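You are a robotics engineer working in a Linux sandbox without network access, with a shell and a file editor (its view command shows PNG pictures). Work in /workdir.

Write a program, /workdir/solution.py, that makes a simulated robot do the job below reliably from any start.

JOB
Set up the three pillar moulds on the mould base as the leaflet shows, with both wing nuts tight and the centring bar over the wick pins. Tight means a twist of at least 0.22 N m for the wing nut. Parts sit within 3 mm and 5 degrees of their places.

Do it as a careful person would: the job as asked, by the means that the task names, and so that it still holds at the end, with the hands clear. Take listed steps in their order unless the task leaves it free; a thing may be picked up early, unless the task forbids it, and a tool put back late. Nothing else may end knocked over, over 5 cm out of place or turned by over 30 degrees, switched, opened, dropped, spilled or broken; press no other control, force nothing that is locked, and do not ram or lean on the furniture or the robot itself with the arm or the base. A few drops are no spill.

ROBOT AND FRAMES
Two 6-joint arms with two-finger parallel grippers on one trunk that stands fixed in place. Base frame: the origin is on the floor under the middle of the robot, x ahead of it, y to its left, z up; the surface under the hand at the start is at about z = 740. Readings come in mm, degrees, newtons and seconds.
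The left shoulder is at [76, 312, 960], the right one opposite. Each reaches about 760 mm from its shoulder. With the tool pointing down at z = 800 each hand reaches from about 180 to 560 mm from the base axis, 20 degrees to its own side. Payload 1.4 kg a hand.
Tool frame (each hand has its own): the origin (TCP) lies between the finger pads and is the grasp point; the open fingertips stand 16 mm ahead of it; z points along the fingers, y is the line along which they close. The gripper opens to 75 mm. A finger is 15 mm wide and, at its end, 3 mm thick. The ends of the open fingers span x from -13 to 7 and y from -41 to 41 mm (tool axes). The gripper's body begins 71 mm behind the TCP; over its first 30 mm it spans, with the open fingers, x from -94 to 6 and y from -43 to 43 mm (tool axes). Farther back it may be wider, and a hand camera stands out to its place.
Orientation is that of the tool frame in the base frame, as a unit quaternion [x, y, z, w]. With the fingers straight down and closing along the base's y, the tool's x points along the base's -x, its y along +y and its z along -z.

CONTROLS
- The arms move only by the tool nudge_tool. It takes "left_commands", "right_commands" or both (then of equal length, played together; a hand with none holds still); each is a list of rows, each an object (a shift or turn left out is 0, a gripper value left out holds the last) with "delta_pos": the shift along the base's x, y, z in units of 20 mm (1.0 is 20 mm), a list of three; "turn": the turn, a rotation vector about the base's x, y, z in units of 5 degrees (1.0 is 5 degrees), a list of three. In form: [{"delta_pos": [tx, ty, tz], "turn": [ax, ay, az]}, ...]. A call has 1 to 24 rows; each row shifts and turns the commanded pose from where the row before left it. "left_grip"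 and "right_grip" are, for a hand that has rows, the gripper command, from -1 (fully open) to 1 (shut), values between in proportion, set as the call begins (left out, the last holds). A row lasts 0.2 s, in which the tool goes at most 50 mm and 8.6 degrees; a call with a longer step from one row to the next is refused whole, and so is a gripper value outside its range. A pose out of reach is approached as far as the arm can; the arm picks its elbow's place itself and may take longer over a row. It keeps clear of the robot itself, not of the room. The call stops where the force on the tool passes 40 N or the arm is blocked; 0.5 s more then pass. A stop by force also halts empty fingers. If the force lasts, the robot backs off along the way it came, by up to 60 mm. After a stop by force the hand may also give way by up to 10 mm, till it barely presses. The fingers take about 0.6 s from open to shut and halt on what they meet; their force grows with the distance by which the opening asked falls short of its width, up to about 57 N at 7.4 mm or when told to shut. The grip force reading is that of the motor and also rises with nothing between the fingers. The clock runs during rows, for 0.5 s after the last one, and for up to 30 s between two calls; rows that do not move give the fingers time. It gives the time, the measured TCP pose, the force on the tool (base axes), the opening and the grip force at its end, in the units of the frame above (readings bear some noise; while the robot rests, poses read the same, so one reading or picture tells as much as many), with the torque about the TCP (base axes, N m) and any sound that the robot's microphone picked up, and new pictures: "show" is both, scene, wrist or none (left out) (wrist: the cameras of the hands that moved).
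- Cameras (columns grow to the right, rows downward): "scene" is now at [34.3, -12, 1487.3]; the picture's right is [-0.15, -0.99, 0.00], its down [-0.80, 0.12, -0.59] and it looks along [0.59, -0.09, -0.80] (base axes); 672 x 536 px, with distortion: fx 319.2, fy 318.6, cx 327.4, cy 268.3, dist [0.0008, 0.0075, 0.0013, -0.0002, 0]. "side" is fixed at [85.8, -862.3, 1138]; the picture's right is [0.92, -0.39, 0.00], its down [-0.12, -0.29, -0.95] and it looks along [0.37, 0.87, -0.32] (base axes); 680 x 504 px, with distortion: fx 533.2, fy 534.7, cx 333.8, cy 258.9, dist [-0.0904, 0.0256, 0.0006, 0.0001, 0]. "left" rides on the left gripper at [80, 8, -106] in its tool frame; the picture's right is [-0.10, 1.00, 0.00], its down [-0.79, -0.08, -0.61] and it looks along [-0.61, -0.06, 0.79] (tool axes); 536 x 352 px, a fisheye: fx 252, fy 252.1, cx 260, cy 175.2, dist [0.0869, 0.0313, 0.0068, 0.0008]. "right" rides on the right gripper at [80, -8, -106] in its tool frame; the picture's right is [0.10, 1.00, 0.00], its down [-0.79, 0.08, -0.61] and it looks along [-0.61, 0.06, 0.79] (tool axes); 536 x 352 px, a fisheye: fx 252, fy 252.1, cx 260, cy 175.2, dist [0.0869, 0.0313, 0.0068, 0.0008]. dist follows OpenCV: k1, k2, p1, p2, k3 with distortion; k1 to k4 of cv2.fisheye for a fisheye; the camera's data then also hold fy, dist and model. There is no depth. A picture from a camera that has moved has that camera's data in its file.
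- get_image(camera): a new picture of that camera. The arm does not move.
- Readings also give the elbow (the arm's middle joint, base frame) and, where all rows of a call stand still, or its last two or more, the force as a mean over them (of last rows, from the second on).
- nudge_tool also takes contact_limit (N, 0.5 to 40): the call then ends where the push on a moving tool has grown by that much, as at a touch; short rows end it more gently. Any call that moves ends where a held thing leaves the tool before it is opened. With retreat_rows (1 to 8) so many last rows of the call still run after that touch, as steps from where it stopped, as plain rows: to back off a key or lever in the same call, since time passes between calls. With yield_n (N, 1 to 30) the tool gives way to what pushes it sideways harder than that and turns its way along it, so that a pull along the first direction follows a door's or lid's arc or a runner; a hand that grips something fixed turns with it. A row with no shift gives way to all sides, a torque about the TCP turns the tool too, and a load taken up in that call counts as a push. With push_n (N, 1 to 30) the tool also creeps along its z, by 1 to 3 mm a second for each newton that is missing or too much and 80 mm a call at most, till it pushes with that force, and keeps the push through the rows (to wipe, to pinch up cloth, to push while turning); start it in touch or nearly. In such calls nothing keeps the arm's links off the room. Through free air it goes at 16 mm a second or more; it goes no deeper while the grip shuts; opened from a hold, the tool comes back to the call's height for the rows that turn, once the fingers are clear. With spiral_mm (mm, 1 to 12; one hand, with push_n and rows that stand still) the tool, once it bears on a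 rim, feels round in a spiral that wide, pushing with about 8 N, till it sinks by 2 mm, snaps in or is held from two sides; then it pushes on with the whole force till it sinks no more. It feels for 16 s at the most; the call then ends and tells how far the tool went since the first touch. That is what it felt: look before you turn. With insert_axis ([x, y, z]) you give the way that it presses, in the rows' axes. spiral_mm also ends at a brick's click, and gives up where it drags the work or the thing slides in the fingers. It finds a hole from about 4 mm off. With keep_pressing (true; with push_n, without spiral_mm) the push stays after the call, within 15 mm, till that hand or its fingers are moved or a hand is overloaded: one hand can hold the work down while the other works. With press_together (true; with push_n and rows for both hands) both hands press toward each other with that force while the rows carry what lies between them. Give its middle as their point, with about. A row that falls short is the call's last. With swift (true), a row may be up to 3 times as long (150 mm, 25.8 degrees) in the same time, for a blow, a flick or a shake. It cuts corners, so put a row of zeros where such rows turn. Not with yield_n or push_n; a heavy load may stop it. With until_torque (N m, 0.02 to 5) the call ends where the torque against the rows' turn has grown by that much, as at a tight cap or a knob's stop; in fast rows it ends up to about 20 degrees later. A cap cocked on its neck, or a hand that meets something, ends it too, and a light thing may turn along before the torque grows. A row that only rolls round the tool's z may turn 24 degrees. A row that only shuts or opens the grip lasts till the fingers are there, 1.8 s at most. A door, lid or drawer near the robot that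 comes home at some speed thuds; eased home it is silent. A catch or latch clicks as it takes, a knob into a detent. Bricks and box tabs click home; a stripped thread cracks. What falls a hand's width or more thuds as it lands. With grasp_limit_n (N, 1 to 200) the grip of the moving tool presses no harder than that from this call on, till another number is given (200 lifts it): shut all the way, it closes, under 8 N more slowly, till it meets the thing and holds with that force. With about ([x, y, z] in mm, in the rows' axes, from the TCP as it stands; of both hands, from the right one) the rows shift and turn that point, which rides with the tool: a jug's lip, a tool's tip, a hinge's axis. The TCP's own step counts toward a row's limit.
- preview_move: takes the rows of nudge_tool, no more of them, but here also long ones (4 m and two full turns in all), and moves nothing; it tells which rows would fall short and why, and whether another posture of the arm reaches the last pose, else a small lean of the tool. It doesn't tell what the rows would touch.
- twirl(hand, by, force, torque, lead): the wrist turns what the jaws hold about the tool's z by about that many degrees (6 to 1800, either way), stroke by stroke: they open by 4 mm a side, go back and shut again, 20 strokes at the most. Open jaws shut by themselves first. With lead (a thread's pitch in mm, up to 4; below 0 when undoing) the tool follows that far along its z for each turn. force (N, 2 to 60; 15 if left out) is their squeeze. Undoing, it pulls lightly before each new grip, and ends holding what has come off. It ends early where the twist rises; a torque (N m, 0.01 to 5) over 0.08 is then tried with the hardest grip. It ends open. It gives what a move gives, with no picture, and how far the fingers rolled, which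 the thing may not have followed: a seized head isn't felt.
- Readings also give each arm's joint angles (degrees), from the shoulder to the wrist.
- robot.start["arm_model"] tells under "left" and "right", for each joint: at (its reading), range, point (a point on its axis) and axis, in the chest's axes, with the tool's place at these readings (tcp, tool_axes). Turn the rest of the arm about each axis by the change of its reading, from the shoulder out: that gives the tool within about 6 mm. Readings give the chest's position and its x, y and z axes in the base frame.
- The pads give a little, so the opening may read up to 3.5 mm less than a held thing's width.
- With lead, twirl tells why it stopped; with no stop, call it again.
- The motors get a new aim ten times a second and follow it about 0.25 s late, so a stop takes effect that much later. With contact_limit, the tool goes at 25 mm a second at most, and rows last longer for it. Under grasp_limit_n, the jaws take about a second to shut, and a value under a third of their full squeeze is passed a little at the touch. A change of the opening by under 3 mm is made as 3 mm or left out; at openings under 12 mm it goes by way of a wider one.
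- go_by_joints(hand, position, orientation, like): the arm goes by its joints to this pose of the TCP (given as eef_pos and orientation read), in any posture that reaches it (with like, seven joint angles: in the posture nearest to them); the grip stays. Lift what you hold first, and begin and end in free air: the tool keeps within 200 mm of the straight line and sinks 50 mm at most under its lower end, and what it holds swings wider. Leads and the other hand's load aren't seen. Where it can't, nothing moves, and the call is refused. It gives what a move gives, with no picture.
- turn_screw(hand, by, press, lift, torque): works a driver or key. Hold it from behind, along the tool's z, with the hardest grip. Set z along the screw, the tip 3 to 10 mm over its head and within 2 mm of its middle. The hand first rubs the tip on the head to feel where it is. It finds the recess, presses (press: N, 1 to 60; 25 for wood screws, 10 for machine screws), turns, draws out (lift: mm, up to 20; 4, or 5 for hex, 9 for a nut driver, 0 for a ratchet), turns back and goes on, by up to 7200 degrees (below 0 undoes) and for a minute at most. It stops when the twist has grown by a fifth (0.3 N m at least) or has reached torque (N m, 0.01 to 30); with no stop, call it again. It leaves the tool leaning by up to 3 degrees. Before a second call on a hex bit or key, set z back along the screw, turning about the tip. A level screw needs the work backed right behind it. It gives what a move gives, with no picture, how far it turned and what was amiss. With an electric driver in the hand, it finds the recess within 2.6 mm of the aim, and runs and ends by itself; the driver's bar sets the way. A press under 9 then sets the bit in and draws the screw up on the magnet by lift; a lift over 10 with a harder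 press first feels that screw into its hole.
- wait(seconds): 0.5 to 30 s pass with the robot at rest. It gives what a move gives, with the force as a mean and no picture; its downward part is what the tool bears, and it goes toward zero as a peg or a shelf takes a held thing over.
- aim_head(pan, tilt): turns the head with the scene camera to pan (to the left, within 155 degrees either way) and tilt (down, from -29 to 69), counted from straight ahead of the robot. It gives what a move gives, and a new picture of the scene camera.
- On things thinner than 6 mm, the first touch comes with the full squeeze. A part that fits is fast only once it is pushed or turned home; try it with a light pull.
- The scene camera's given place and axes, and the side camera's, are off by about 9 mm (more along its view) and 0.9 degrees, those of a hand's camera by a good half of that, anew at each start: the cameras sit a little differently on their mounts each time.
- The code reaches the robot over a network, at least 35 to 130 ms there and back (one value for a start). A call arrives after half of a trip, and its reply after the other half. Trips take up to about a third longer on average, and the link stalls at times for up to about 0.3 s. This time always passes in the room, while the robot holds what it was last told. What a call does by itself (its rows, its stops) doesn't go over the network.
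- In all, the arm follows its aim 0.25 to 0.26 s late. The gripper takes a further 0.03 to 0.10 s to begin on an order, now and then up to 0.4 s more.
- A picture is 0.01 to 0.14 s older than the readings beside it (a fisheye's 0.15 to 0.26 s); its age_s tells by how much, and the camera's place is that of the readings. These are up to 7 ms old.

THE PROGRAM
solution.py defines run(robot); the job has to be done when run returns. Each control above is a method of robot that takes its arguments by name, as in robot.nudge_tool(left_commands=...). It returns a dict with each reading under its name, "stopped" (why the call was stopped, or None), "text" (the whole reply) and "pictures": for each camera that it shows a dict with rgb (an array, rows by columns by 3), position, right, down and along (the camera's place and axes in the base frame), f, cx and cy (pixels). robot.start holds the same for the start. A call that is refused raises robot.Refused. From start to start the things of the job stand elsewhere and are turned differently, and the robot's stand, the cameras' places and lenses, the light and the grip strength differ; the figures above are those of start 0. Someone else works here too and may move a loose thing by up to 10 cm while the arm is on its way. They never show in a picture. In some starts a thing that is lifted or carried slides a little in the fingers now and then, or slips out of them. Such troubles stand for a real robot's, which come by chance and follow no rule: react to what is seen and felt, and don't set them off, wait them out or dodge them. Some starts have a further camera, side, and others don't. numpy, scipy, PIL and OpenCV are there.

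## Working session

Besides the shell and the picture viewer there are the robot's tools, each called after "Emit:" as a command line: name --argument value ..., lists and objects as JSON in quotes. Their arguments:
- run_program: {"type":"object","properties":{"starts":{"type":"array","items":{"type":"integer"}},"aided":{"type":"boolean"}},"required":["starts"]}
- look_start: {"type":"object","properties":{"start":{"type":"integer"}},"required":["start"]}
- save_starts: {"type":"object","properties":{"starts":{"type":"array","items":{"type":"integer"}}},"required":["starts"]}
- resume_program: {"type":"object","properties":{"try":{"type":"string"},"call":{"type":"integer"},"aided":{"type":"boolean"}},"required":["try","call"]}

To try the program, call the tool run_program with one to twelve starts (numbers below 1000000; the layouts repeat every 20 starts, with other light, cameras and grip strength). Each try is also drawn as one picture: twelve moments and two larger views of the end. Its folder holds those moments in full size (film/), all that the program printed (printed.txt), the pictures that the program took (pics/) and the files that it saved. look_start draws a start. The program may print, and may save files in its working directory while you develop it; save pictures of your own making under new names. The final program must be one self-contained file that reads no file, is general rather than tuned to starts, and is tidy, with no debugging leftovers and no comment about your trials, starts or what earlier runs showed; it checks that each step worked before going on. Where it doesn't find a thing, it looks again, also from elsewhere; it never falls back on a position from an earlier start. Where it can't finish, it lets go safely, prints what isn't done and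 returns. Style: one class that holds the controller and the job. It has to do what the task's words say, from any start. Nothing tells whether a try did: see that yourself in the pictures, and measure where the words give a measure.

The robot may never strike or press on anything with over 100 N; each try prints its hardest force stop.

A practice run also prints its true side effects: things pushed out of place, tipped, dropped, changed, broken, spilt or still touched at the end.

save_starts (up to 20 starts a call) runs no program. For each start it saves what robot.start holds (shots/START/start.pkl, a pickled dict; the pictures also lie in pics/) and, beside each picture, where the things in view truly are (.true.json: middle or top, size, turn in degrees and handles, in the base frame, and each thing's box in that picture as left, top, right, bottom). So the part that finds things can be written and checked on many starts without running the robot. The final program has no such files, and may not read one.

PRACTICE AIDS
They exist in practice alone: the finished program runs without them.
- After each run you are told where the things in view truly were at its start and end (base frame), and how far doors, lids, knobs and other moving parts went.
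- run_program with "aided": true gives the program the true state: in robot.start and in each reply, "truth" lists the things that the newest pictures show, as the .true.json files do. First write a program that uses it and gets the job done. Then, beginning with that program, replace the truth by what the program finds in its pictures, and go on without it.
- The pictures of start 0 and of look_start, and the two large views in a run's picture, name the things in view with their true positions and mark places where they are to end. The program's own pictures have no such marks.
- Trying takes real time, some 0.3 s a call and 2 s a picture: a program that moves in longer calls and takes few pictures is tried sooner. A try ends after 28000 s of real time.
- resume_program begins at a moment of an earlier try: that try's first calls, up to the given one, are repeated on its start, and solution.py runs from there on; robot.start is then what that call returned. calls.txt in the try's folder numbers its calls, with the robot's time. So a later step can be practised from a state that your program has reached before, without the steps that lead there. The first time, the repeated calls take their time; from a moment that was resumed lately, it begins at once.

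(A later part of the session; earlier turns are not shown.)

Emit:
run_program --starts '[0,2,3,4,5,6,7,8,9,10]' --aided true

```text
start 0: the program ran to its end; ended at 148 s after 70 calls; force stops 0; side effects: none; picture: runs/030_start0/film.png
truly, at the start (base frame, mm): mould base middle [400.0, -120.0, 798.0], turned -178.0 degrees; small seal middle [549.0, 208.0, 753.0], turned -70.0 degrees; wick pin middle [501.0, 274.0, 814.0], turned -90.0 degrees; small mould tube middle [396.0, 46.0, 757.0], turned -2.0 degrees; medium seal middle [301.0, 93.0, 755.0], turned -111.0 degrees; wick pin middle [502.0, 204.0, 814.0], turned -90.0 degrees; medium mould tube middle [470.0, 360.0, 761.0], turned -179.0 degrees; large seal middle [328.0, 187.0, 755.0], turned 122.0 degrees; wick pin middle [501.0, 135.0, 814.0], turned -90.0 degrees; large mould tube middle [408.0, 257.0, 789.0], turned -85.0 degrees; clamp plate middle [410.0, -371.0, 761.0], turned 0.0 degrees; centring bar middle [410.0, -443.0, 764.0], turned -1.0 degrees; wing nut middle [423.0, -222.0, 748.0], turned 66.0 degrees; wing nut middle [521.0, -255.0, 755.0], turned 103.0 degrees; black bag middle [140.0, 815.0, 949.0], its own corners [[8.0, 620.0, 948.0], [272.0, 620.0, 951.0], [272.0, 1020.0, 948.0], [8.0, 1020.0, 948.0]], 100% lying open; clamp board middle [410.0, -345.0, 749.0], turned -90.0 degrees
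truly, at the end (base frame, mm): mould base middle [400.0, -120.0, 798.0], turned -178.0 degrees; small seal middle [549.0, 208.0, 753.0], turned -70.0 degrees; wick pin middle [501.0, 274.0, 814.0], turned -90.0 degrees; small mould tube middle [396.0, 46.0, 757.0], turned -2.0 degrees; medium seal middle [301.0, 93.0, 755.0], turned -111.0 degrees; wick pin middle [502.0, 204.0, 814.0], turned -90.0 degrees; medium mould tube middle [470.0, 360.0, 761.0], turned -179.0 degrees; large seal middle [328.0, 187.0, 755.0], turned 122.0 degrees; wick pin middle [501.0, 135.0, 814.0], turned -90.0 degrees; large mould tube middle [408.0, 257.0, 789.0], turned -85.0 degrees; clamp plate middle [410.0, -371.0, 761.0], turned 0.0 degrees; centring bar middle [410.0, -443.0, 764.0], turned -1.0 degrees; wing nut middle [423.0, -222.0, 748.0], turned 66.0 degrees; wing nut middle [521.0, -255.0, 755.0], turned 103.0 degrees; seal board middle [410.0, 205.0, 755.0], turned -90.0 degrees; clamp board middle [410.0, -345.0, 749.0], turned -90.0 degrees
calls 70 real 176

start 2: the program ran to its end; ended at 150 s after 70 calls; force stops 0; side effects: none; picture: runs/030_start2/film.png
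truly, at the start (base frame, mm): mould base middle [405.0, -63.0, 798.0], turned 175.0 degrees; small seal middle [604.0, 41.0, 753.0], turned 16.0 degrees; wick pin middle [579.0, 220.0, 814.0], turned -97.0 degrees; small mould tube middle [410.0, 168.0, 789.0], turned 95.0 degrees; medium seal middle [486.0, 59.0, 755.0], turned 59.0 degrees; wick pin middle [571.0, 151.0, 814.0], turned -97.0 degrees; medium mould tube middle [526.0, 252.0, 789.0], turned -80.0 degrees; large seal middle [417.0, 268.0, 755.0], turned 134.0 degrees; wick pin middle [562.0, 82.0, 814.0], turned -97.0 degrees; large mould tube middle [528.0, 168.0, 789.0], turned -113.0 degrees; clamp plate middle [463.0, -415.0, 761.0], turned 1.0 degrees; centring bar middle [463.0, -561.0, 751.0], turned 87.0 degrees; wing nut middle [405.0, -272.0, 749.0], turned 4.0 degrees; wing nut middle [538.0, -348.0, 755.0], turned -99.0 degrees; black bag middle [190.0, 766.0, 949.0], its own corners [[58.0, 570.0, 948.0], [321.0, 570.0, 951.0], [321.0, 970.0, 948.0], [58.0, 970.0, 948.0]], 100% lying open; candle pack middle [-90.0, 660.0, 989.0], turned 1.0 degrees
truly, at the end (base frame, mm): mould base middle [405.0, -63.0, 798.0], turned 175.0 degrees; small seal middle [604.0, 41.0, 753.0], turned 16.0 degrees; wick pin middle [579.0, 220.0, 814.0], turned -97.0 degrees; small mould tube middle [410.0, 168.0, 789.0], turned 95.0 degrees; medium seal middle [486.0, 59.0, 755.0], turned 59.0 degrees; wick pin middle [571.0, 151.0, 814.0], turned -97.0 degrees; medium mould tube middle [526.0, 252.0, 789.0], turned -80.0 degrees; large seal middle [417.0, 268.0, 755.0], turned 134.0 degrees; wick pin middle [562.0, 82.0, 814.0], turned -97.0 degrees; large mould tube middle [528.0, 168.0, 789.0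], turned -113.0 degrees; clamp plate middle [463.0, -415.0, 761.0], turned 1.0 degrees; centring bar middle [463.0, -561.0, 751.0], turned 87.0 degrees; wing nut middle [405.0, -272.0, 749.0], turned 4.0 degrees; wing nut middle [538.0, -348.0, 755.0], turned -99.0 degrees; clamp board middle [462.0, -389.0, 749.0], turned -89.0 degrees; seal board middle [480.0, 163.0, 755.0], turned -97.0 degrees
calls 70 real 192

start 3: the program ran to its end; ended at 156 s after 70 calls; force stops 0; side effects: none; picture: runs/030_start3/film.png
truly, at the start (base frame, mm): mould base middle [484.0, -177.0, 798.0], turned 148.0 degrees; small seal middle [423.0, 101.0, 755.0], turned -7.0 degrees; wick pin middle [607.0, 179.0, 814.0], turned -86.0 degrees; small mould tube middle [481.0, 79.0, 789.0], turned -6.0 degrees; medium seal middle [478.0, 5.0, 755.0], turned -159.0 degrees; wick pin middle [612.0, 109.0, 814.0], turned -86.0 degrees; medium mould tube middle [553.0, 270.0, 761.0], turned -3.0 degrees; large seal middle [387.0, 195.0, 755.0], turned -50.0 degrees; wick pin middle [616.0, 40.0, 814.0], turned -86.0 degrees; large mould tube middle [571.0, 123.0, 789.0], turned 7.0 degrees; clamp plate middle [510.0, -471.0, 761.0], turned 0.0 degrees; centring bar middle [516.0, -635.0, 746.0], turned 30.0 degrees; wing nut middle [396.0, -319.0, 746.0], turned -158.0 degrees; wing nut middle [456.0, -396.0, 755.0], turned 33.0 degrees; black bag middle [240.0, 716.0, 949.0], its own corners [[108.0, 520.0, 948.0], [371.0, 520.0, 951.0], [371.0, 920.0, 948.0], [108.0, 920.0, 948.0]], 100% lying open; candle pack middle [-40.0, 610.0, 989.0], turned 1.0 degrees
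truly, at the end (base frame, mm): mould base middle [484.0, -177.0, 798.0], turned 148.0 degrees; small seal middle [423.0, 101.0, 755.0], turned -7.0 degrees; wick pin middle [607.0, 179.0, 814.0], turned -86.0 degrees; small mould tube middle [481.0, 79.0, 789.0], turned -6.0 degrees; medium seal middle [478.0, 5.0, 755.0], turned -159.0 degrees; wick pin middle [612.0, 109.0, 814.0], turned -86.0 degrees; medium mould tube middle [553.0, 270.0, 761.0], turned -3.0 degrees; large seal middle [387.0, 195.0, 755.0], turned -50.0 degrees; wick pin middle [616.0, 40.0, 814.0], turned -86.0 degrees; large mould tube middle [571.0, 123.0, 789.0], turned 7.0 degrees; clamp plate middle [510.0, -471.0, 761.0], turned 0.0 degrees; centring bar middle [516.0, -635.0, 746.0], turned 30.0 degrees; wing nut middle [396.0, -319.0, 746.0], turned -158.0 degrees; wing nut middle [456.0, -396.0, 755.0], turned 33.0 degrees; candle pack middle [-40.0, 609.0, 973.0], turned -1.0 degrees; candle pack middle [-40.0, 610.0, 989.0], turned 1.0 degrees
calls 70 real 193

start 4: the program ran to its end; ended at 147 s after 69 calls; force stops 0; side effects: none; picture: runs/030_start4/film.png
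truly, at the start (base frame, mm): mould base middle [435.0, -111.0, 798.0], turned 39.0 degrees; small seal middle [289.0, 154.0, 755.0], turned -63.0 degrees; wick pin middle [503.0, 228.0, 814.0], turned -88.0 degrees; small mould tube middle [324.0, -6.0, 757.0], turned 0.0 degrees; medium seal middle [274.0, 54.0, 752.0], turned 109.0 degrees; wick pin middle [506.0, 158.0, 814.0], turned -88.0 degrees; medium mould tube middle [453.0, 256.0, 789.0], turned -176.0 degrees; large seal middle [351.0, 247.0, 755.0], turned 37.0 degrees; wick pin middle [508.0, 89.0, 814.0], turned -88.0 degrees; large mould tube middle [405.0, 136.0, 789.0], turned -8.0 degrees; clamp plate middle [410.0, -421.0, 761.0], turned 0.0 degrees; centring bar middle [357.0, -512.0, 753.0], turned 20.0 degrees; wing nut middle [402.0, -328.0, 755.0], turned 60.0 degrees; wing nut middle [313.0, -278.0, 749.0], turned 75.0 degrees; black bag middle [140.0, 766.0, 949.0], its own corners [[8.0, 570.0, 948.0], [271.0, 570.0, 951.0], [271.0, 970.0, 948.0], [8.0, 970.0, 948.0]], 100% lying open; clamp board middle [410.0, -395.0, 749.0], turned -90.0 degrees
truly, at the end (base frame, mm): mould base middle [435.0, -111.0, 798.0], turned 39.0 degrees; small seal middle [289.0, 154.0, 755.0], turned -63.0 degrees; wick pin middle [503.0, 228.0, 814.0], turned -88.0 degrees; small mould tube middle [324.0, -6.0, 757.0], turned 0.0 degrees; medium seal middle [274.0, 54.0, 752.0], turned 109.0 degrees; wick pin middle [506.0, 158.0, 814.0], turned -88.0 degrees; medium mould tube middle [453.0, 256.0, 789.0], turned -176.0 degrees; large seal middle [351.0, 247.0, 755.0], turned 37.0 degrees; wick pin middle [508.0, 89.0, 814.0], turned -88.0 degrees; large mould tube middle [405.0, 136.0, 789.0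], turned -8.0 degrees; clamp plate middle [410.0, -421.0, 761.0], turned 0.0 degrees; centring bar middle [357.0, -512.0, 753.0], turned 20.0 degrees; wing nut middle [402.0, -328.0, 755.0], turned 60.0 degrees; wing nut middle [313.0, -278.0, 749.0], turned 75.0 degrees; clamp board middle [410.0, -395.0, 749.0], turned -90.0 degrees; seal board middle [414.0, 155.0, 755.0], turned -88.0 degrees
calls 69 real 183

start 5: the program ran to its end; ended at 150 s after 69 calls; force stops 0; side effects: none; picture: runs/030_start5/film.png
truly, at the start (base frame, mm): mould base middle [396.0, -34.0, 798.0], turned 171.0 degrees; small seal middle [269.0, 131.0, 752.0], turned -115.0 degrees; wick pin middle [507.0, 269.0, 814.0], turned -91.0 degrees; small mould tube middle [582.0, 165.0, 777.0], turned 180.0 degrees; medium seal middle [407.0, 88.0, 754.0], turned -89.0 degrees; wick pin middle [506.0, 199.0, 814.0], turned -91.0 degrees; medium mould tube middle [462.0, 263.0, 789.0], turned 99.0 degrees; large seal middle [353.0, 329.0, 752.0], turned -178.0 degrees; wick pin middle [503.0, 129.0, 814.0], turned -91.0 degrees; large mould tube middle [290.0, 210.0, 789.0], turned 174.0 degrees; clamp plate middle [410.0, -371.0, 761.0], turned 0.0 degrees; centring bar middle [419.0, -509.0, 751.0], turned -107.0 degrees; wing nut middle [393.0, -303.0, 755.0], turned -48.0 degrees; wing nut middle [558.0, -260.0, 750.0], turned -87.0 degrees; black bag middle [140.0, 816.0, 949.0], its own corners [[8.0, 620.0, 948.0], [271.0, 620.0, 951.0], [271.0, 1020.0, 948.0], [8.0, 1020.0, 948.0]], 100% lying open; clamp board middle [410.0, -345.0, 749.0], turned -90.0 degrees
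truly, at the end (base frame, mm): mould base middle [396.0, -34.0, 798.0], turned 171.0 degrees; small seal middle [269.0, 131.0, 752.0], turned -115.0 degrees; wick pin middle [507.0, 269.0, 814.0], turned -91.0 degrees; small mould tube middle [582.0, 165.0, 777.0], turned 180.0 degrees; medium seal middle [407.0, 88.0, 754.0], turned -89.0 degrees; wick pin middle [506.0, 199.0, 814.0], turned -91.0 degrees; medium mould tube middle [462.0, 263.0, 789.0], turned 99.0 degrees; large seal middle [353.0, 329.0, 752.0], turned -178.0 degrees; wick pin middle [503.0, 129.0, 814.0], turned -91.0 degrees; large mould tube middle [290.0, 210.0, 789.0], turned 174.0 degrees; clamp plate middle [410.0, -371.0, 761.0], turned 0.0 degrees; centring bar middle [419.0, -509.0, 751.0], turned -107.0 degrees; wing nut middle [393.0, -303.0, 755.0], turned -48.0 degrees; wing nut middle [558.0, -260.0, 750.0], turned -87.0 degrees; seal board middle [414.0, 202.0, 755.0], turned -91.0 degrees; clamp board middle [410.0, -345.0, 749.0], turned -90.0 degrees
calls 69 real 177

start 6: the program ran to its end; ended at 142 s after 70 calls; force stops 0; side effects: none; picture: runs/030_start6/film.png
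truly, at the start (base frame, mm): mould base middle [517.0, -85.0, 798.0], turned 100.0 degrees; small seal middle [383.0, 153.0, 752.0], turned -20.0 degrees; wick pin middle [599.0, 289.0, 814.0], turned -82.0 degrees; small mould tube middle [532.0, 152.0, 789.0], turned 14.0 degrees; medium seal middle [456.0, 126.0, 755.0], turned -82.0 degrees; wick pin middle [609.0, 220.0, 814.0], turned -82.0 degrees; medium mould tube middle [514.0, 302.0, 789.0], turned 91.0 degrees; large seal middle [388.0, 251.0, 755.0], turned -114.0 degrees; wick pin middle [617.0, 151.0, 814.0], turned -82.0 degrees; large mould tube middle [560.0, 218.0, 789.0], turned -63.0 degrees; clamp plate middle [494.0, -367.0, 761.0], turned 1.0 degrees; centring bar middle [480.0, -490.0, 751.0], turned 34.0 degrees; wing nut middle [377.0, -303.0, 755.0], turned -64.0 degrees; wing nut middle [367.0, -249.0, 754.0], turned -165.0 degrees; black bag middle [240.0, 815.0, 949.0], its own corners [[108.0, 620.0, 948.0], [372.0, 620.0, 951.0], [372.0, 1020.0, 948.0], [108.0, 1020.0, 948.0]], 100% lying open; candle pack middle [-40.0, 710.0, 989.0], turned 1.0 degrees
truly, at the end (base frame, mm): mould base middle [517.0, -85.0, 798.0], turned 100.0 degrees; small seal middle [383.0, 153.0, 752.0], turned -20.0 degrees; wick pin middle [599.0, 289.0, 814.0], turned -82.0 degrees; small mould tube middle [532.0, 152.0, 789.0], turned 14.0 degrees; medium seal middle [456.0, 126.0, 755.0], turned -82.0 degrees; wick pin middle [609.0, 220.0, 814.0], turned -82.0 degrees; medium mould tube middle [514.0, 302.0, 789.0], turned 91.0 degrees; large seal middle [388.0, 251.0, 755.0], turned -114.0 degrees; wick pin middle [617.0, 151.0, 814.0], turned -82.0 degrees; large mould tube middle [560.0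, 218.0, 789.0], turned -63.0 degrees; clamp plate middle [494.0, -367.0, 761.0], turned 1.0 degrees; centring bar middle [480.0, -490.0, 751.0], turned 34.0 degrees; wing nut middle [377.0, -303.0, 755.0], turned -64.0 degrees; wing nut middle [367.0, -249.0, 754.0], turned -165.0 degrees; seal board middle [518.0, 209.0, 755.0], turned -82.0 degrees
calls 70 real 176

start 7: the program ran to its end; ended at 146 s after 69 calls; force stops 0; side effects: none; picture: runs/030_start7/film.png
truly, at the start (base frame, mm): mould base middle [376.0, -114.0, 798.0], turned -149.0 degrees; small seal middle [497.0, 216.0, 753.0], turned -98.0 degrees; wick pin middle [451.0, 224.0, 814.0], turned -90.0 degrees; small mould tube middle [279.0, -17.0, 757.0], turned -180.0 degrees; medium seal middle [498.0, 91.0, 753.0], turned -96.0 degrees; wick pin middle [451.0, 154.0, 814.0], turned -90.0 degrees; medium mould tube middle [376.0, 334.0, 761.0], turned 176.0 degrees; large seal middle [281.0, 152.0, 755.0], turned 91.0 degrees; wick pin middle [451.0, 85.0, 814.0], turned -90.0 degrees; large mould tube middle [367.0, 195.0, 789.0], turned 89.0 degrees; clamp plate middle [360.0, -421.0, 761.0], turned 0.0 degrees; centring bar middle [404.0, -539.0, 752.0], turned 94.0 degrees; wing nut middle [287.0, -341.0, 755.0], turned -5.0 degrees; wing nut middle [406.0, -290.0, 755.0], turned 45.0 degrees; black bag middle [90.0, 766.0, 949.0], its own corners [[-42.0, 570.0, 948.0], [221.0, 570.0, 951.0], [221.0, 970.0, 948.0], [-42.0, 970.0, 948.0]], 100% lying open; clamp board middle [360.0, -395.0, 749.0], turned -90.0 degrees
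truly, at the end (base frame, mm): mould base middle [376.0, -114.0, 798.0], turned -149.0 degrees; small seal middle [497.0, 216.0, 753.0], turned -98.0 degrees; wick pin middle [451.0, 224.0, 814.0], turned -90.0 degrees; small mould tube middle [279.0, -17.0, 757.0], turned -180.0 degrees; medium seal middle [498.0, 91.0, 753.0], turned -96.0 degrees; wick pin middle [451.0, 154.0, 814.0], turned -90.0 degrees; medium mould tube middle [376.0, 334.0, 761.0], turned 176.0 degrees; large seal middle [281.0, 152.0, 755.0], turned 91.0 degrees; wick pin middle [451.0, 85.0, 814.0], turned -90.0 degrees; large mould tube middle [367.0, 195.0, 789.0], turned 89.0 degrees; clamp plate middle [360.0, -421.0, 761.0], turned 0.0 degrees; centring bar middle [404.0, -539.0, 752.0], turned 94.0 degrees; wing nut middle [287.0, -341.0, 755.0], turned -5.0 degrees; wing nut middle [406.0, -290.0, 755.0], turned 45.0 degrees; clamp board middle [360.0, -395.0, 749.0], turned -90.0 degrees; seal board middle [360.0, 155.0, 755.0], turned -90.0 degrees
calls 69 real 181

start 8: the program ran to its end; ended at 149 s after 71 calls; force stops 0; side effects: none; picture: runs/030_start8/film.png
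truly, at the start (base frame, mm): mould base middle [353.0, -206.0, 798.0], turned 178.0 degrees; small seal middle [502.0, 138.0, 752.0], turned -116.0 degrees; wick pin middle [452.0, 185.0, 814.0], turned -89.0 degrees; small mould tube middle [393.0, 194.0, 789.0], turned -105.0 degrees; medium seal middle [230.0, 33.0, 754.0], turned 50.0 degrees; wick pin middle [453.0, 115.0, 814.0], turned -89.0 degrees; medium mould tube middle [307.0, 48.0, 789.0], turned -37.0 degrees; large seal middle [300.0, 201.0, 755.0], turned 165.0 degrees; wick pin middle [454.0, 46.0, 814.0], turned -89.0 degrees; large mould tube middle [363.0, 126.0, 789.0], turned -4.0 degrees; clamp plate middle [360.0, -471.0, 761.0], turned 0.0 degrees; centring bar middle [271.0, -585.0, 746.0], turned -167.0 degrees; wing nut middle [396.0, -360.0, 755.0], turned -115.0 degrees; wing nut middle [296.0, -332.0, 750.0], turned 16.0 degrees; clamp board middle [360.0, -445.0, 749.0], turned -90.0 degrees; black bag middle [90.0, 715.0, 949.0], its own corners [[-42.0, 520.0, 948.0], [222.0, 520.0, 951.0], [222.0, 920.0, 948.0], [-42.0, 920.0, 948.0]], 100% lying open
truly, at the end (base frame, mm): mould base middle [353.0, -206.0, 798.0], turned 178.0 degrees; small seal middle [502.0, 138.0, 752.0], turned -116.0 degrees; wick pin middle [452.0, 185.0, 814.0], turned -89.0 degrees; small mould tube middle [393.0, 194.0, 789.0], turned -105.0 degrees; medium seal middle [230.0, 33.0, 754.0], turned 50.0 degrees; wick pin middle [453.0, 115.0, 814.0], turned -89.0 degrees; medium mould tube middle [307.0, 48.0, 789.0], turned -37.0 degrees; large seal middle [300.0, 201.0, 755.0], turned 165.0 degrees; wick pin middle [454.0, 46.0, 814.0], turned -89.0 degrees; large mould tube middle [363.0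, 126.0, 789.0], turned -4.0 degrees; clamp plate middle [360.0, -471.0, 761.0], turned 0.0 degrees; centring bar middle [271.0, -585.0, 746.0], turned -167.0 degrees; wing nut middle [396.0, -360.0, 755.0], turned -115.0 degrees; wing nut middle [296.0, -332.0, 750.0], turned 16.0 degrees; clamp board middle [360.0, -445.0, 749.0], turned -90.0 degrees; seal board middle [362.0, 114.0, 755.0], turned -89.0 degrees
calls 71 real 183

start 9: the program ran to its end; ended at 146 s after 70 calls; force stops 0; side effects: none; picture: runs/030_start9/film.png
truly, at the start (base frame, mm): mould base middle [441.0, -280.0, 798.0], turned -178.0 degrees; small seal middle [323.0, 9.0, 753.0], turned 71.0 degrees; wick pin middle [552.0, 124.0, 814.0], turned -90.0 degrees; small mould tube middle [578.0, 214.0, 757.0], turned -7.0 degrees; medium seal middle [355.0, -60.0, 754.0], turned -3.0 degrees; wick pin middle [552.0, 54.0, 814.0], turned -90.0 degrees; medium mould tube middle [483.0, 161.0, 789.0], turned 13.0 degrees; large seal middle [367.0, 164.0, 755.0], turned -47.0 degrees; wick pin middle [551.0, -15.0, 814.0], turned -90.0 degrees; large mould tube middle [459.0, 57.0, 789.0], turned 24.0 degrees; clamp plate middle [460.0, -521.0, 761.0], turned 0.0 degrees; centring bar middle [420.0, -662.0, 756.0], turned 105.0 degrees; wing nut middle [319.0, -454.0, 748.0], turned -63.0 degrees; wing nut middle [367.0, -390.0, 754.0], turned 105.0 degrees; black bag middle [190.0, 665.0, 949.0], its own corners [[58.0, 470.0, 948.0], [322.0, 470.0, 951.0], [322.0, 870.0, 948.0], [58.0, 870.0, 948.0]], 100% lying open; clamp board middle [460.0, -495.0, 749.0], turned -90.0 degrees
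truly, at the end (base frame, mm): mould base middle [441.0, -280.0, 798.0], turned -178.0 degrees; small seal middle [323.0, 9.0, 753.0], turned 71.0 degrees; wick pin middle [552.0, 124.0, 814.0], turned -90.0 degrees; small mould tube middle [578.0, 214.0, 757.0], turned -7.0 degrees; medium seal middle [355.0, -60.0, 754.0], turned -3.0 degrees; wick pin middle [552.0, 54.0, 814.0], turned -90.0 degrees; medium mould tube middle [483.0, 161.0, 789.0], turned 13.0 degrees; large seal middle [367.0, 164.0, 755.0], turned -47.0 degrees; wick pin middle [551.0, -15.0, 814.0], turned -90.0 degrees; large mould tube middle [459.0, 57.0, 789.0], turned 24.0 degrees; clamp plate middle [460.0, -521.0, 761.0], turned 0.0 degrees; centring bar middle [420.0, -662.0, 756.0], turned 105.0 degrees; wing nut middle [319.0, -454.0, 748.0], turned -63.0 degrees; wing nut middle [367.0, -390.0, 754.0], turned 105.0 degrees; black bag middle [190.0, 665.0, 949.0], its own corners [[58.0, 470.0, 948.0], [322.0, 470.0, 951.0], [322.0, 870.0, 948.0], [58.0, 870.0, 948.0]], 100% lying open; clamp board middle [460.0, -495.0, 749.0], turned -90.0 degrees
calls 70 real 178

start 10: the program ran to its end; ended at 154 s after 70 calls; force stops 0; side effects: none; picture: runs/030_start10/film.png
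truly, at the start (base frame, mm): mould base middle [478.0, -157.0, 798.0], turned -70.0 degrees; small seal middle [447.0, 160.0, 755.0], turned 77.0 degrees; wick pin middle [601.0, 174.0, 814.0], turned -90.0 degrees; small mould tube middle [480.0, 94.0, 789.0], turned -143.0 degrees; medium seal middle [366.0, 184.0, 752.0], turned -101.0 degrees; wick pin middle [601.0, 104.0, 814.0], turned -90.0 degrees; medium mould tube middle [466.0, 272.0, 761.0], turned -177.0 degrees; large seal middle [368.0, 105.0, 753.0], turned -13.0 degrees; wick pin middle [601.0, 35.0, 814.0], turned -90.0 degrees; large mould tube middle [698.0, 77.0, 765.0], turned 87.0 degrees; clamp plate middle [510.0, -471.0, 761.0], turned 0.0 degrees; centring bar middle [448.0, -604.0, 746.0], turned 153.0 degrees; wing nut middle [493.0, -350.0, 755.0], turned -150.0 degrees; wing nut middle [614.0, -534.0, 755.0], turned -110.0 degrees; black bag middle [240.0, 716.0, 949.0], its own corners [[108.0, 520.0, 948.0], [371.0, 520.0, 951.0], [371.0, 920.0, 948.0], [108.0, 920.0, 948.0]], 100% lying open; candle pack middle [-40.0, 610.0, 989.0], turned 1.0 degrees
truly, at the end (base frame, mm): mould base middle [478.0, -157.0, 798.0], turned -70.0 degrees; small seal middle [447.0, 160.0, 755.0], turned 77.0 degrees; wick pin middle [601.0, 174.0, 814.0], turned -90.0 degrees; small mould tube middle [480.0, 94.0, 789.0], turned -143.0 degrees; medium seal middle [366.0, 184.0, 752.0], turned -101.0 degrees; wick pin middle [601.0, 104.0, 814.0], turned -90.0 degrees; medium mould tube middle [466.0, 272.0, 761.0], turned -177.0 degrees; large seal middle [368.0, 105.0, 753.0], turned -13.0 degrees; wick pin middle [601.0, 35.0, 814.0], turned -90.0 degrees; large mould tube middle [698.0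, 77.0, 765.0], turned 87.0 degrees; clamp plate middle [510.0, -471.0, 761.0], turned 0.0 degrees; centring bar middle [448.0, -604.0, 746.0], turned 153.0 degrees; wing nut middle [493.0, -350.0, 755.0], turned -150.0 degrees; wing nut middle [614.0, -534.0, 755.0], turned -110.0 degrees; candle pack middle [-40.0, 609.0, 973.0], turned -1.0 degrees; candle pack middle [-40.0, 610.0, 989.0], turned 1.0 degrees
calls 70 real 186
```

```bash
cd /workdir && ls && wc -l src/*.py *.py | tail -60 && ls runs | tail -30
```

```text
003_start18.pkl
003_start5.pkl
D.pkl
G.pkl
H.pkl
N.pkl
build.py
cam.py
dev.py
devtail.py
fake.py
fv.py
layouts.txt
lib0.py
mk.py
mont.py
nutfit.pkl
old_vis.py
pics
pv.py
runs
s1.py
s10.py
s11.py
s12.py
s2.py
s3.py
s4.py
s5.py
s6.py
s7.py
s8.py
s9.py
shots
solution.py
src
src_old1
start0
t1.py
t10.py
t11.py
t12.py
t13.py
t14.py
t15.py
t16.py
t17.py
t18.py
t19.py
t2.py
t20.py
t21.py
t22.py
t23.py
t24.py
t25.py
t26.py
t27.py
t28.py
t29.py
t3.py
t30.py
t31.py
t4.py
t5.py
t6.py
t7.py
t8.py
t9.py
t_list.py
t_list2.py
t_plan.py
tmp
v
x1.py
x2.py
x3.py
    67 dev.py
    92 devtail.py
    34 fake.py
    26 fv.py
    64 lib0.py
    10 mk.py
    20 mont.py
   281 old_vis.py
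     8 pv.py
    17 s1.py
    34 s10.py
   102 s11.py
    10 s12.py
    10 s2.py
    13 s3.py
     8 s4.py
    12 s5.py
     9 s6.py
    56 s7.py
    13 s8.py
    41 s9.py
  1273 solution.py
    22 t1.py
    10 t10.py
    19 t11.py
    10 t12.py
    20 t13.py
    21 t14.py
    29 t15.py
    39 t16.py
    31 t17.py
    28 t18.py
    19 t19.py
    22 t2.py
    20 t20.py
    15 t21.py
    18 t22.py
    17 t23.py
     3 t24.py
    11 t25.py
     9 t26.py
    24 t27.py
    11 t28.py
    11 t29.py
    12 t3.py
    28 t30.py
    26 t31.py
    34 t4.py
    29 t5.py
     7 t6.py
    16 t7.py
    19 t8.py
     7 t9.py
    12 t_list.py
    16 t_list2.py
    23 t_plan.py
    37 x1.py
    42 x2.py
    16 x3.py
  4149 total
014_start1
015_start1
015_start14
015_start3
016_start1
017_start1
018_start1
019_start1
020_start1
021_start1
022_start1
023_start1
024_start1
025_start1
026_start1
026_start14
026_start3
027_start1
028_start1
029_start1
030_start0
030_start10
030_start2
030_start3
030_start4
030_start5
030_start6
030_start7
030_start8
030_start9
```

```bash
cd /workdir && cat src/vis.py
```

```text
from functools import lru_cache
from types import SimpleNamespace as Bag

import cv2
import numpy as np
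from scipy.optimize import least_squares
from scipy.spatial import ConvexHull
from scipy.spatial.transform import Rotation

X, Y, Z = np.eye(3)


def unit(v):
    v = np.asarray(v, float)
    return v / (np.linalg.norm(v, axis=-1, keepdims=True) + 1e-12)


def turn(v):
    """Rotation matrix of a rotation vector in degrees."""
    return cv2.Rodrigues(np.radians(np.asarray(v, float)))[0]


def turn_of(R):
    return Rotation.from_matrix(R).as_rotvec(degrees=True)


def frame(p=(0, 0, 0), R=None):
    T = np.eye(4)
    T[:3, 3] = p
    if R is not None:
        T[:3, :3] = R
    return T


def inv(T):
    return frame(-T[:3, 3] @ T[:3, :3], T[:3, :3].T)


def put(T, P):
    return np.asarray(P, float) @ T[:3, :3].T + T[:3, 3]


def moved(T, d):
    """T shifted by d[:3] and turned by d[3:] about its own origin, in outer axes."""
    return frame(T[:3, 3] + d[:3], turn(d[3:]) @ T[:3, :3])


def gap(A, B):
    """The d with moved(B, d) == A."""
    return np.r_[A[:3, 3] - B[:3, 3], turn_of(A[:3, :3] @ B[:3, :3].T)]


def solid(points, sign=1, style='step', pitch=3.0, tint=None):
    """A convex body (sign 1) or cavity (sign -1) with sample points along its edges."""
    points = np.asarray(points, float)
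    hull = ConvexHull(points)
    normals = hull.equations[:, :3]
    rows = []
    for i, face in enumerate(hull.simplices):
        for k, j in enumerate(hull.neighbors[i]):
            if j > i and normals[i] @ normals[j] < .99999:
                a, b = points[np.delete(face, k)]
                length = np.linalg.norm(b - a)
                n = max(1, round(length / pitch))
                rows += [np.r_[a + (b - a) * (s + .5) / n, (b - a) / length, normals[i], normals[j], length / n]
                         for s in range(n)]
    return Bag(sign=sign, style=style, tint=tint, planes=np.unique(hull.equations.round(5), axis=0), edges=np.array(rows),
               points=points[hull.vertices], centre=points.mean(0),
               reach=np.linalg.norm(points - points.mean(0), axis=1).max())


def ring(r, z, x=0., n=None):
    a = np.linspace(0, 2 * np.pi, n or (48 if r > 12 else 24 if r > 3 else 16), endpoint=False)
    r = r / np.cos(a[1] / 2) ** .7
    return np.c_[x + r * np.cos(a), r * np.sin(a), z + 0 * a]


def rod(r, z0, z1, x=0., r1=None, **more):
    low = ring(r, z0, x)
    return solid(np.r_[low, ring(r1 or r, z1, x, len(low))], **more)


def box(xs, ys, zs, **more):
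    return solid([(x, y, z) for x in xs for y in ys for z in zs], **more)


def depth_in(solids, P, D, start=.15, end=None):
    """How much material the rays P + t D pass for t from start to end."""
    total = np.zeros(len(P))
    end = np.full(len(P), 1e4) if end is None else end
    for s in solids:
        w = s.centre - P
        near = np.flatnonzero((w * w).sum(1) - (w * D).sum(1) ** 2 < s.reach ** 2)
        if len(near):
            rate = D[near] @ s.planes[:, :3].T
            t = -(P[near] @ s.planes[:, :3].T + s.planes[:, 3]) / np.where(abs(rate) < 1e-9, 1e-9, rate)
            t0 = np.maximum(np.where(rate <= -1e-9, t, -1e9).max(1), start)
            t1 = np.minimum(np.where(rate > -1e-9, t, 1e9).min(1), end[near])
            total[near] += s.sign * np.maximum(t1 - t0, 0)
    return total


def make_view(pic):
    rgb = pic['rgb']
    axes = Rotation.from_matrix(np.array([pic['right'], pic['down'], pic['along']], float).T).as_matrix()
    v = Bag(rgb=rgb, T=frame(pic['position'], axes), f=np.array([pic['f'], pic.get('fy', pic['f'])]),
            c=np.array([pic['cx'], pic['cy']]), k=np.array(pic.get('dist', np.zeros(5)), float),
            fish=pic.get('model') == 'fisheye', size=np.array(rgb.shape[1::-1]))
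    smooth = cv2.GaussianBlur(rgb.astype(np.float32), (0, 0), .6)
    r, g, b = np.moveaxis(smooth, 2, 0)
    level = np.percentile(g, 80)
    v.dark = (smooth.max(2) < .55 * level) & (np.ptp(smooth, axis=2) < .12 * level)
    v.lab = np.dstack([(r + g + b) / 3, 1.6 * (r - g), 1.1 * ((r + g) / 2 - b)]) * np.float32(180 / level)
    total = r + g + b + .15 * level
    v.tints = {'red': (r - g) / total / .33, 'blue': (b - r) / total / .3, 'brass': (np.minimum(r, g) - b) / total / .24}
    v.images = {None: v.lab, **{name: np.minimum(t, 1.1)[..., None] * 120 for name, t in v.tints.items()}}
    v.free = np.ones(rgb.shape[:2], np.uint8)
    return v


def lens(v, C):
    """Pixels of points given in the camera's frame."""
    k = v.k
    if v.fish:
        r = np.hypot(C[..., 0], C[..., 1]) + 1e-9
        t = np.minimum(np.arctan2(r, C[..., 2]), 1.6)
        m = t * np.polyval([k[3], k[2], k[1], k[0], 1], t * t) / r
        return C[..., :2] * m[..., None] * v.f + v.c
    x, y = np.moveaxis(np.clip(C[..., :2] / np.maximum(C[..., 2:], 1), -2, 2), -1, 0)
    rr = x * x + y * y
    m = np.polyval([k[4], k[1], k[0], 1], rr)
    return np.stack([x * m + 2 * k[2] * x * y + k[3] * (rr + 2 * x * x),
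                     y * m + 2 * k[3] * x * y + k[2] * (rr + 2 * y * y)], -1) * v.f + v.c


def pixel(v, P):
    return lens(v, put(inv(v.T), P))


def ray(v, uv):
    uv = np.asarray(uv, float)
    w = (uv - v.c) / v.f
    for _ in range(40):
        r = np.linalg.norm(w, axis=-1, keepdims=True) + 1e-9
        C = np.concatenate([w * np.sin(r) / r, np.cos(r)] if v.fish else [w, r * 0 + 1], -1)
        w = w + .5 * (uv - lens(v, C * 100)) / v.f
    return unit(C) @ v.T[:3, :3].T


def at_height(v, uv, z):
    d = ray(v, uv)
    return v.T[:3, 3] + d * ((z - v.T[2, 3]) / np.minimum(d[..., 2], -.05))[..., None]


def sample(image, uv):
    flat = uv.reshape(-1, 2).astype(np.float32)
    flat = np.r_[flat, np.zeros((-len(flat) % 512, 2), np.float32)].reshape(-1, 512, 2)
    out = cv2.remap(image, flat, None, cv2.INTER_LINEAR, borderMode=cv2.BORDER_REPLICATE)
    return out.reshape((-1,) + image.shape[2:])[:uv.size // 2].reshape(uv.shape[:-1] + image.shape[2:])


def outline(v, shape, T, others=()):
    """The edge points of a shape at T that the view should show."""
    eye = put(inv(T), v.T[:3, 3])
    parts = []
    for i, s in enumerate(shape):
        if s.style:
            e = s.edges
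            d = eye - e[:, :3]
            limb = (d * e[:, 6:9]).sum(1) * (d * e[:, 9:12]).sum(1) < 0
            sharp = (e[:, 6:9] * e[:, 9:12]).sum(1) < .8
            keep = limb if s.tint or s.style == 'limb' else sharp | (limb & (s.sign > 0))
            if s.style in ('line', 'top'):
                keep = (e[:, 2] > s.points[:, 2].max() - .01)
            parts.append(np.c_[e[keep], np.full(keep.sum(), s.style == 'line'), np.full(keep.sum(), i)])
    e = np.concatenate(parts)
    P = put(T, e[:, :3])
    uv = pixel(v, P)
    along = pixel(v, P + .1 * e[:, 3:6] @ T[:3, :3].T) - uv
    ok = ((uv > 3) & (uv < v.size - 4)).all(1)
    ok[ok] = v.free[tuple(uv[ok, ::-1].round().astype(int).T)] > 0
    for body, at in [(shape, T), *others]:
        Q = put(inv(at), P[ok])
        D = put(inv(at), v.T[:3, 3]) - Q
        start = -300 if body is shape and shape[0].tint else .15
        ok[ok] = depth_in(body, Q, unit(D), start, np.linalg.norm(D, axis=1)) < .3
    e, uv, along = e[ok], uv[ok], along[ok]
    return Bag(P=e[:, :3], tangent=e[:, 3:6], uv=uv, normal=unit(along[:, ::-1] * [1, -1]), line=e[:, 13] > 0,
               part=e[:, 14].astype(int), tint=shape[0].tint, span=np.minimum(np.linalg.norm(along, axis=1) * 10 * e[:, 12], 6))


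def profiles(v, o, reach):
    """Edge strength across each outline point, every half pixel."""
    s = np.arange(-2 * reach - 3, 2 * reach + 3.1) / 2
    along = o.normal[:, ::-1] * [1, -1]
    uv = o.uv[:, None, None] + o.normal[:, None, None] * s[:, None, None] + along[:, None, None] * np.c_[[-1, 0, 1]]
    I = sample(v.images[o.tint], uv).mean(2)
    step = np.linalg.norm(I[:, 4:-2] - I[:, 2:-4], axis=2)
    dip = np.maximum(np.minimum(I[:, 6:, 0], I[:, :-6, 0]) - I[:, 3:-3, 0], 0)
    dip = np.where(dip > 0, (I[:, 6:, 0] + I[:, :-6, 0]) / 2 - I[:, 3:-3, 0], 0)
    return s[3:-3], np.where(o.line[:, None], dip, step)


def match(v, o, reach):
    """The nearest clear edge across each outline point: its offset in pixels and its weight."""
    s, g = profiles(v, o, reach)
    mid, before, after = g[:, 1:-1], g[:, :-2], g[:, 2:]
    worth = (mid >= before) * (mid > after) * mid / (mid + 12) * np.exp(-(s[1:-1] / reach) ** 2)
    i = np.arange(len(g)), worth.argmax(1)
    offset = s[1:-1][i[1]] + .25 * (after[i] - before[i]) / np.maximum(2 * mid[i] - before[i] - after[i], 1e-3)
    weight = (worth[i] > 0) * mid[i] ** 2 / (mid[i] ** 2 + 36)
    return np.clip(offset, -reach, reach), weight


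def fit(views, shape, T, doubt, others=(), reaches=(5, 3, 2, 2), prior=None, slack=.01):
    """Move the shape till its edges lie on those in the views.

    doubt is how far (mm, degrees) the prior may be off; each view may be shifted by about slack mm."""
    prior = T if prior is None else prior
    n = 6 + 2 * len(views)
    stiff = np.diag([0] * 6 + [(np.linalg.norm(v.T[:3, 3] - T[:3, 3]) / v.f[0] / slack) ** 2 for v in views for _ in 'uv'])
    stiff[:6, :6] = np.diag(1 / np.array(doubt, float) ** 2) if np.ndim(doubt) == 1 else np.linalg.inv(doubt)
    shifts = np.zeros((len(views), 2))
    for reach in reaches:
        rows, misses, weights, spans = [], [], [], []
        for i, v in enumerate(views):
            o = outline(v, shape, T, others)
            if len(o.P) > 5:
                A = np.zeros((len(o.P), n))
                A[:, :6] = np.transpose([((pixel(v, put(moved(T, d), o.P)) - o.uv) * o.normal).sum(1) * 20
                                         for d in np.eye(6) / 20])
                A[:, 6 + 2 * i:8 + 2 * i] = o.normal
                o.uv = o.uv + shifts[i]
                offset, weight = match(v, o, reach)
                rows, misses, weights, spans = rows + [A], misses + [-offset], weights + [weight], spans + [o.span]
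        if not rows:
            return Bag(T=T, score=0., seen=0., info=stiff[:6, :6])
        A, r, weight, span = map(np.concatenate, (rows, misses, weights, spans))
        d = np.zeros(n)
        for soft in (reach / 2, reach / 3, reach / 4, reach / 5):
            w = .5 * weight * span / (1 + ((r + A @ d) / soft) ** 2)
            info = A.T @ (A * w[:, None]) + stiff
            d = -np.linalg.solve(info, A.T @ (w * r) + stiff @ np.r_[gap(T, prior), shifts.ravel()])
        T, shifts = moved(T, d[:6]), shifts + d[6:].reshape(-1, 2)
    return Bag(T=T, score=(weight * span) @ np.exp(-(r + A @ d) ** 2) / span.sum(), seen=span.sum(),
               info=np.linalg.inv(np.linalg.inv(info)[:6, :6]))


def grain(v, blur):
    """Edge direction as a doubled-angle vector that saturates with contrast."""
    if not hasattr(v, 'grain'):
        gx, gy = (cv2.Sobel(v.lab, -1, *d) / 8 for d in ((1, 0), (0, 1)))
        v.grain = np.dstack([(gx * gx - gy * gy).sum(2), 2 * (gx * gy).sum(2)])
        v.grain *= (v.free / ((gx * gx + gy * gy).sum(2) + 30))[..., None]
    return cv2.GaussianBlur(v.grain, (0, 0), blur)


def slide(v, shape, T, reach, others=(), turns=(0,), scales=(1,)):
    """Search shifts of the outline within reach pixels; gives the pose that fits best."""
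    o = outline(v, shape, T, others)
    if len(o.P) < 6:
        return T
    field = grain(v, 1.2)
    eye = v.T[:3, 3]
    middle = put(T, o.P).mean(0)
    sight = unit(middle - eye)
    across = unit(np.cross(sight, v.T[:3, 1]))
    plane = np.array([across, np.cross(sight, across)]) * np.linalg.norm(middle - eye) / v.f[0]
    steps = np.arange(-reach, reach + .1, 1.5)
    steps = np.stack(np.meshgrid(steps, steps), -1).reshape(-1, 2)
    double = np.c_[o.normal[:, 0] ** 2 - o.normal[:, 1] ** 2, 2 * o.normal.prod(1)] * o.span[:, None]
    best = []
    for angle in turns:
        for scale in scales:
            S = frame(middle + (middle - eye) * (scale - 1), turn(sight * angle)) @ frame(-middle) @ T
            P = put(S, o.P)
            uv = pixel(v, P)
            slope = np.array([pixel(v, P + d) - uv for d in plane])
            votes = np.einsum('snk,nk->s', sample(field, uv + np.tensordot(steps, slope, 1)), double)
            votes *= 1 - .15 * (steps ** 2).sum(1) / reach ** 2
            best.append((votes.max(), frame(steps[votes.argmax()] @ plane) @ S))
    return max(best, key=lambda b: b[0])[1]
```

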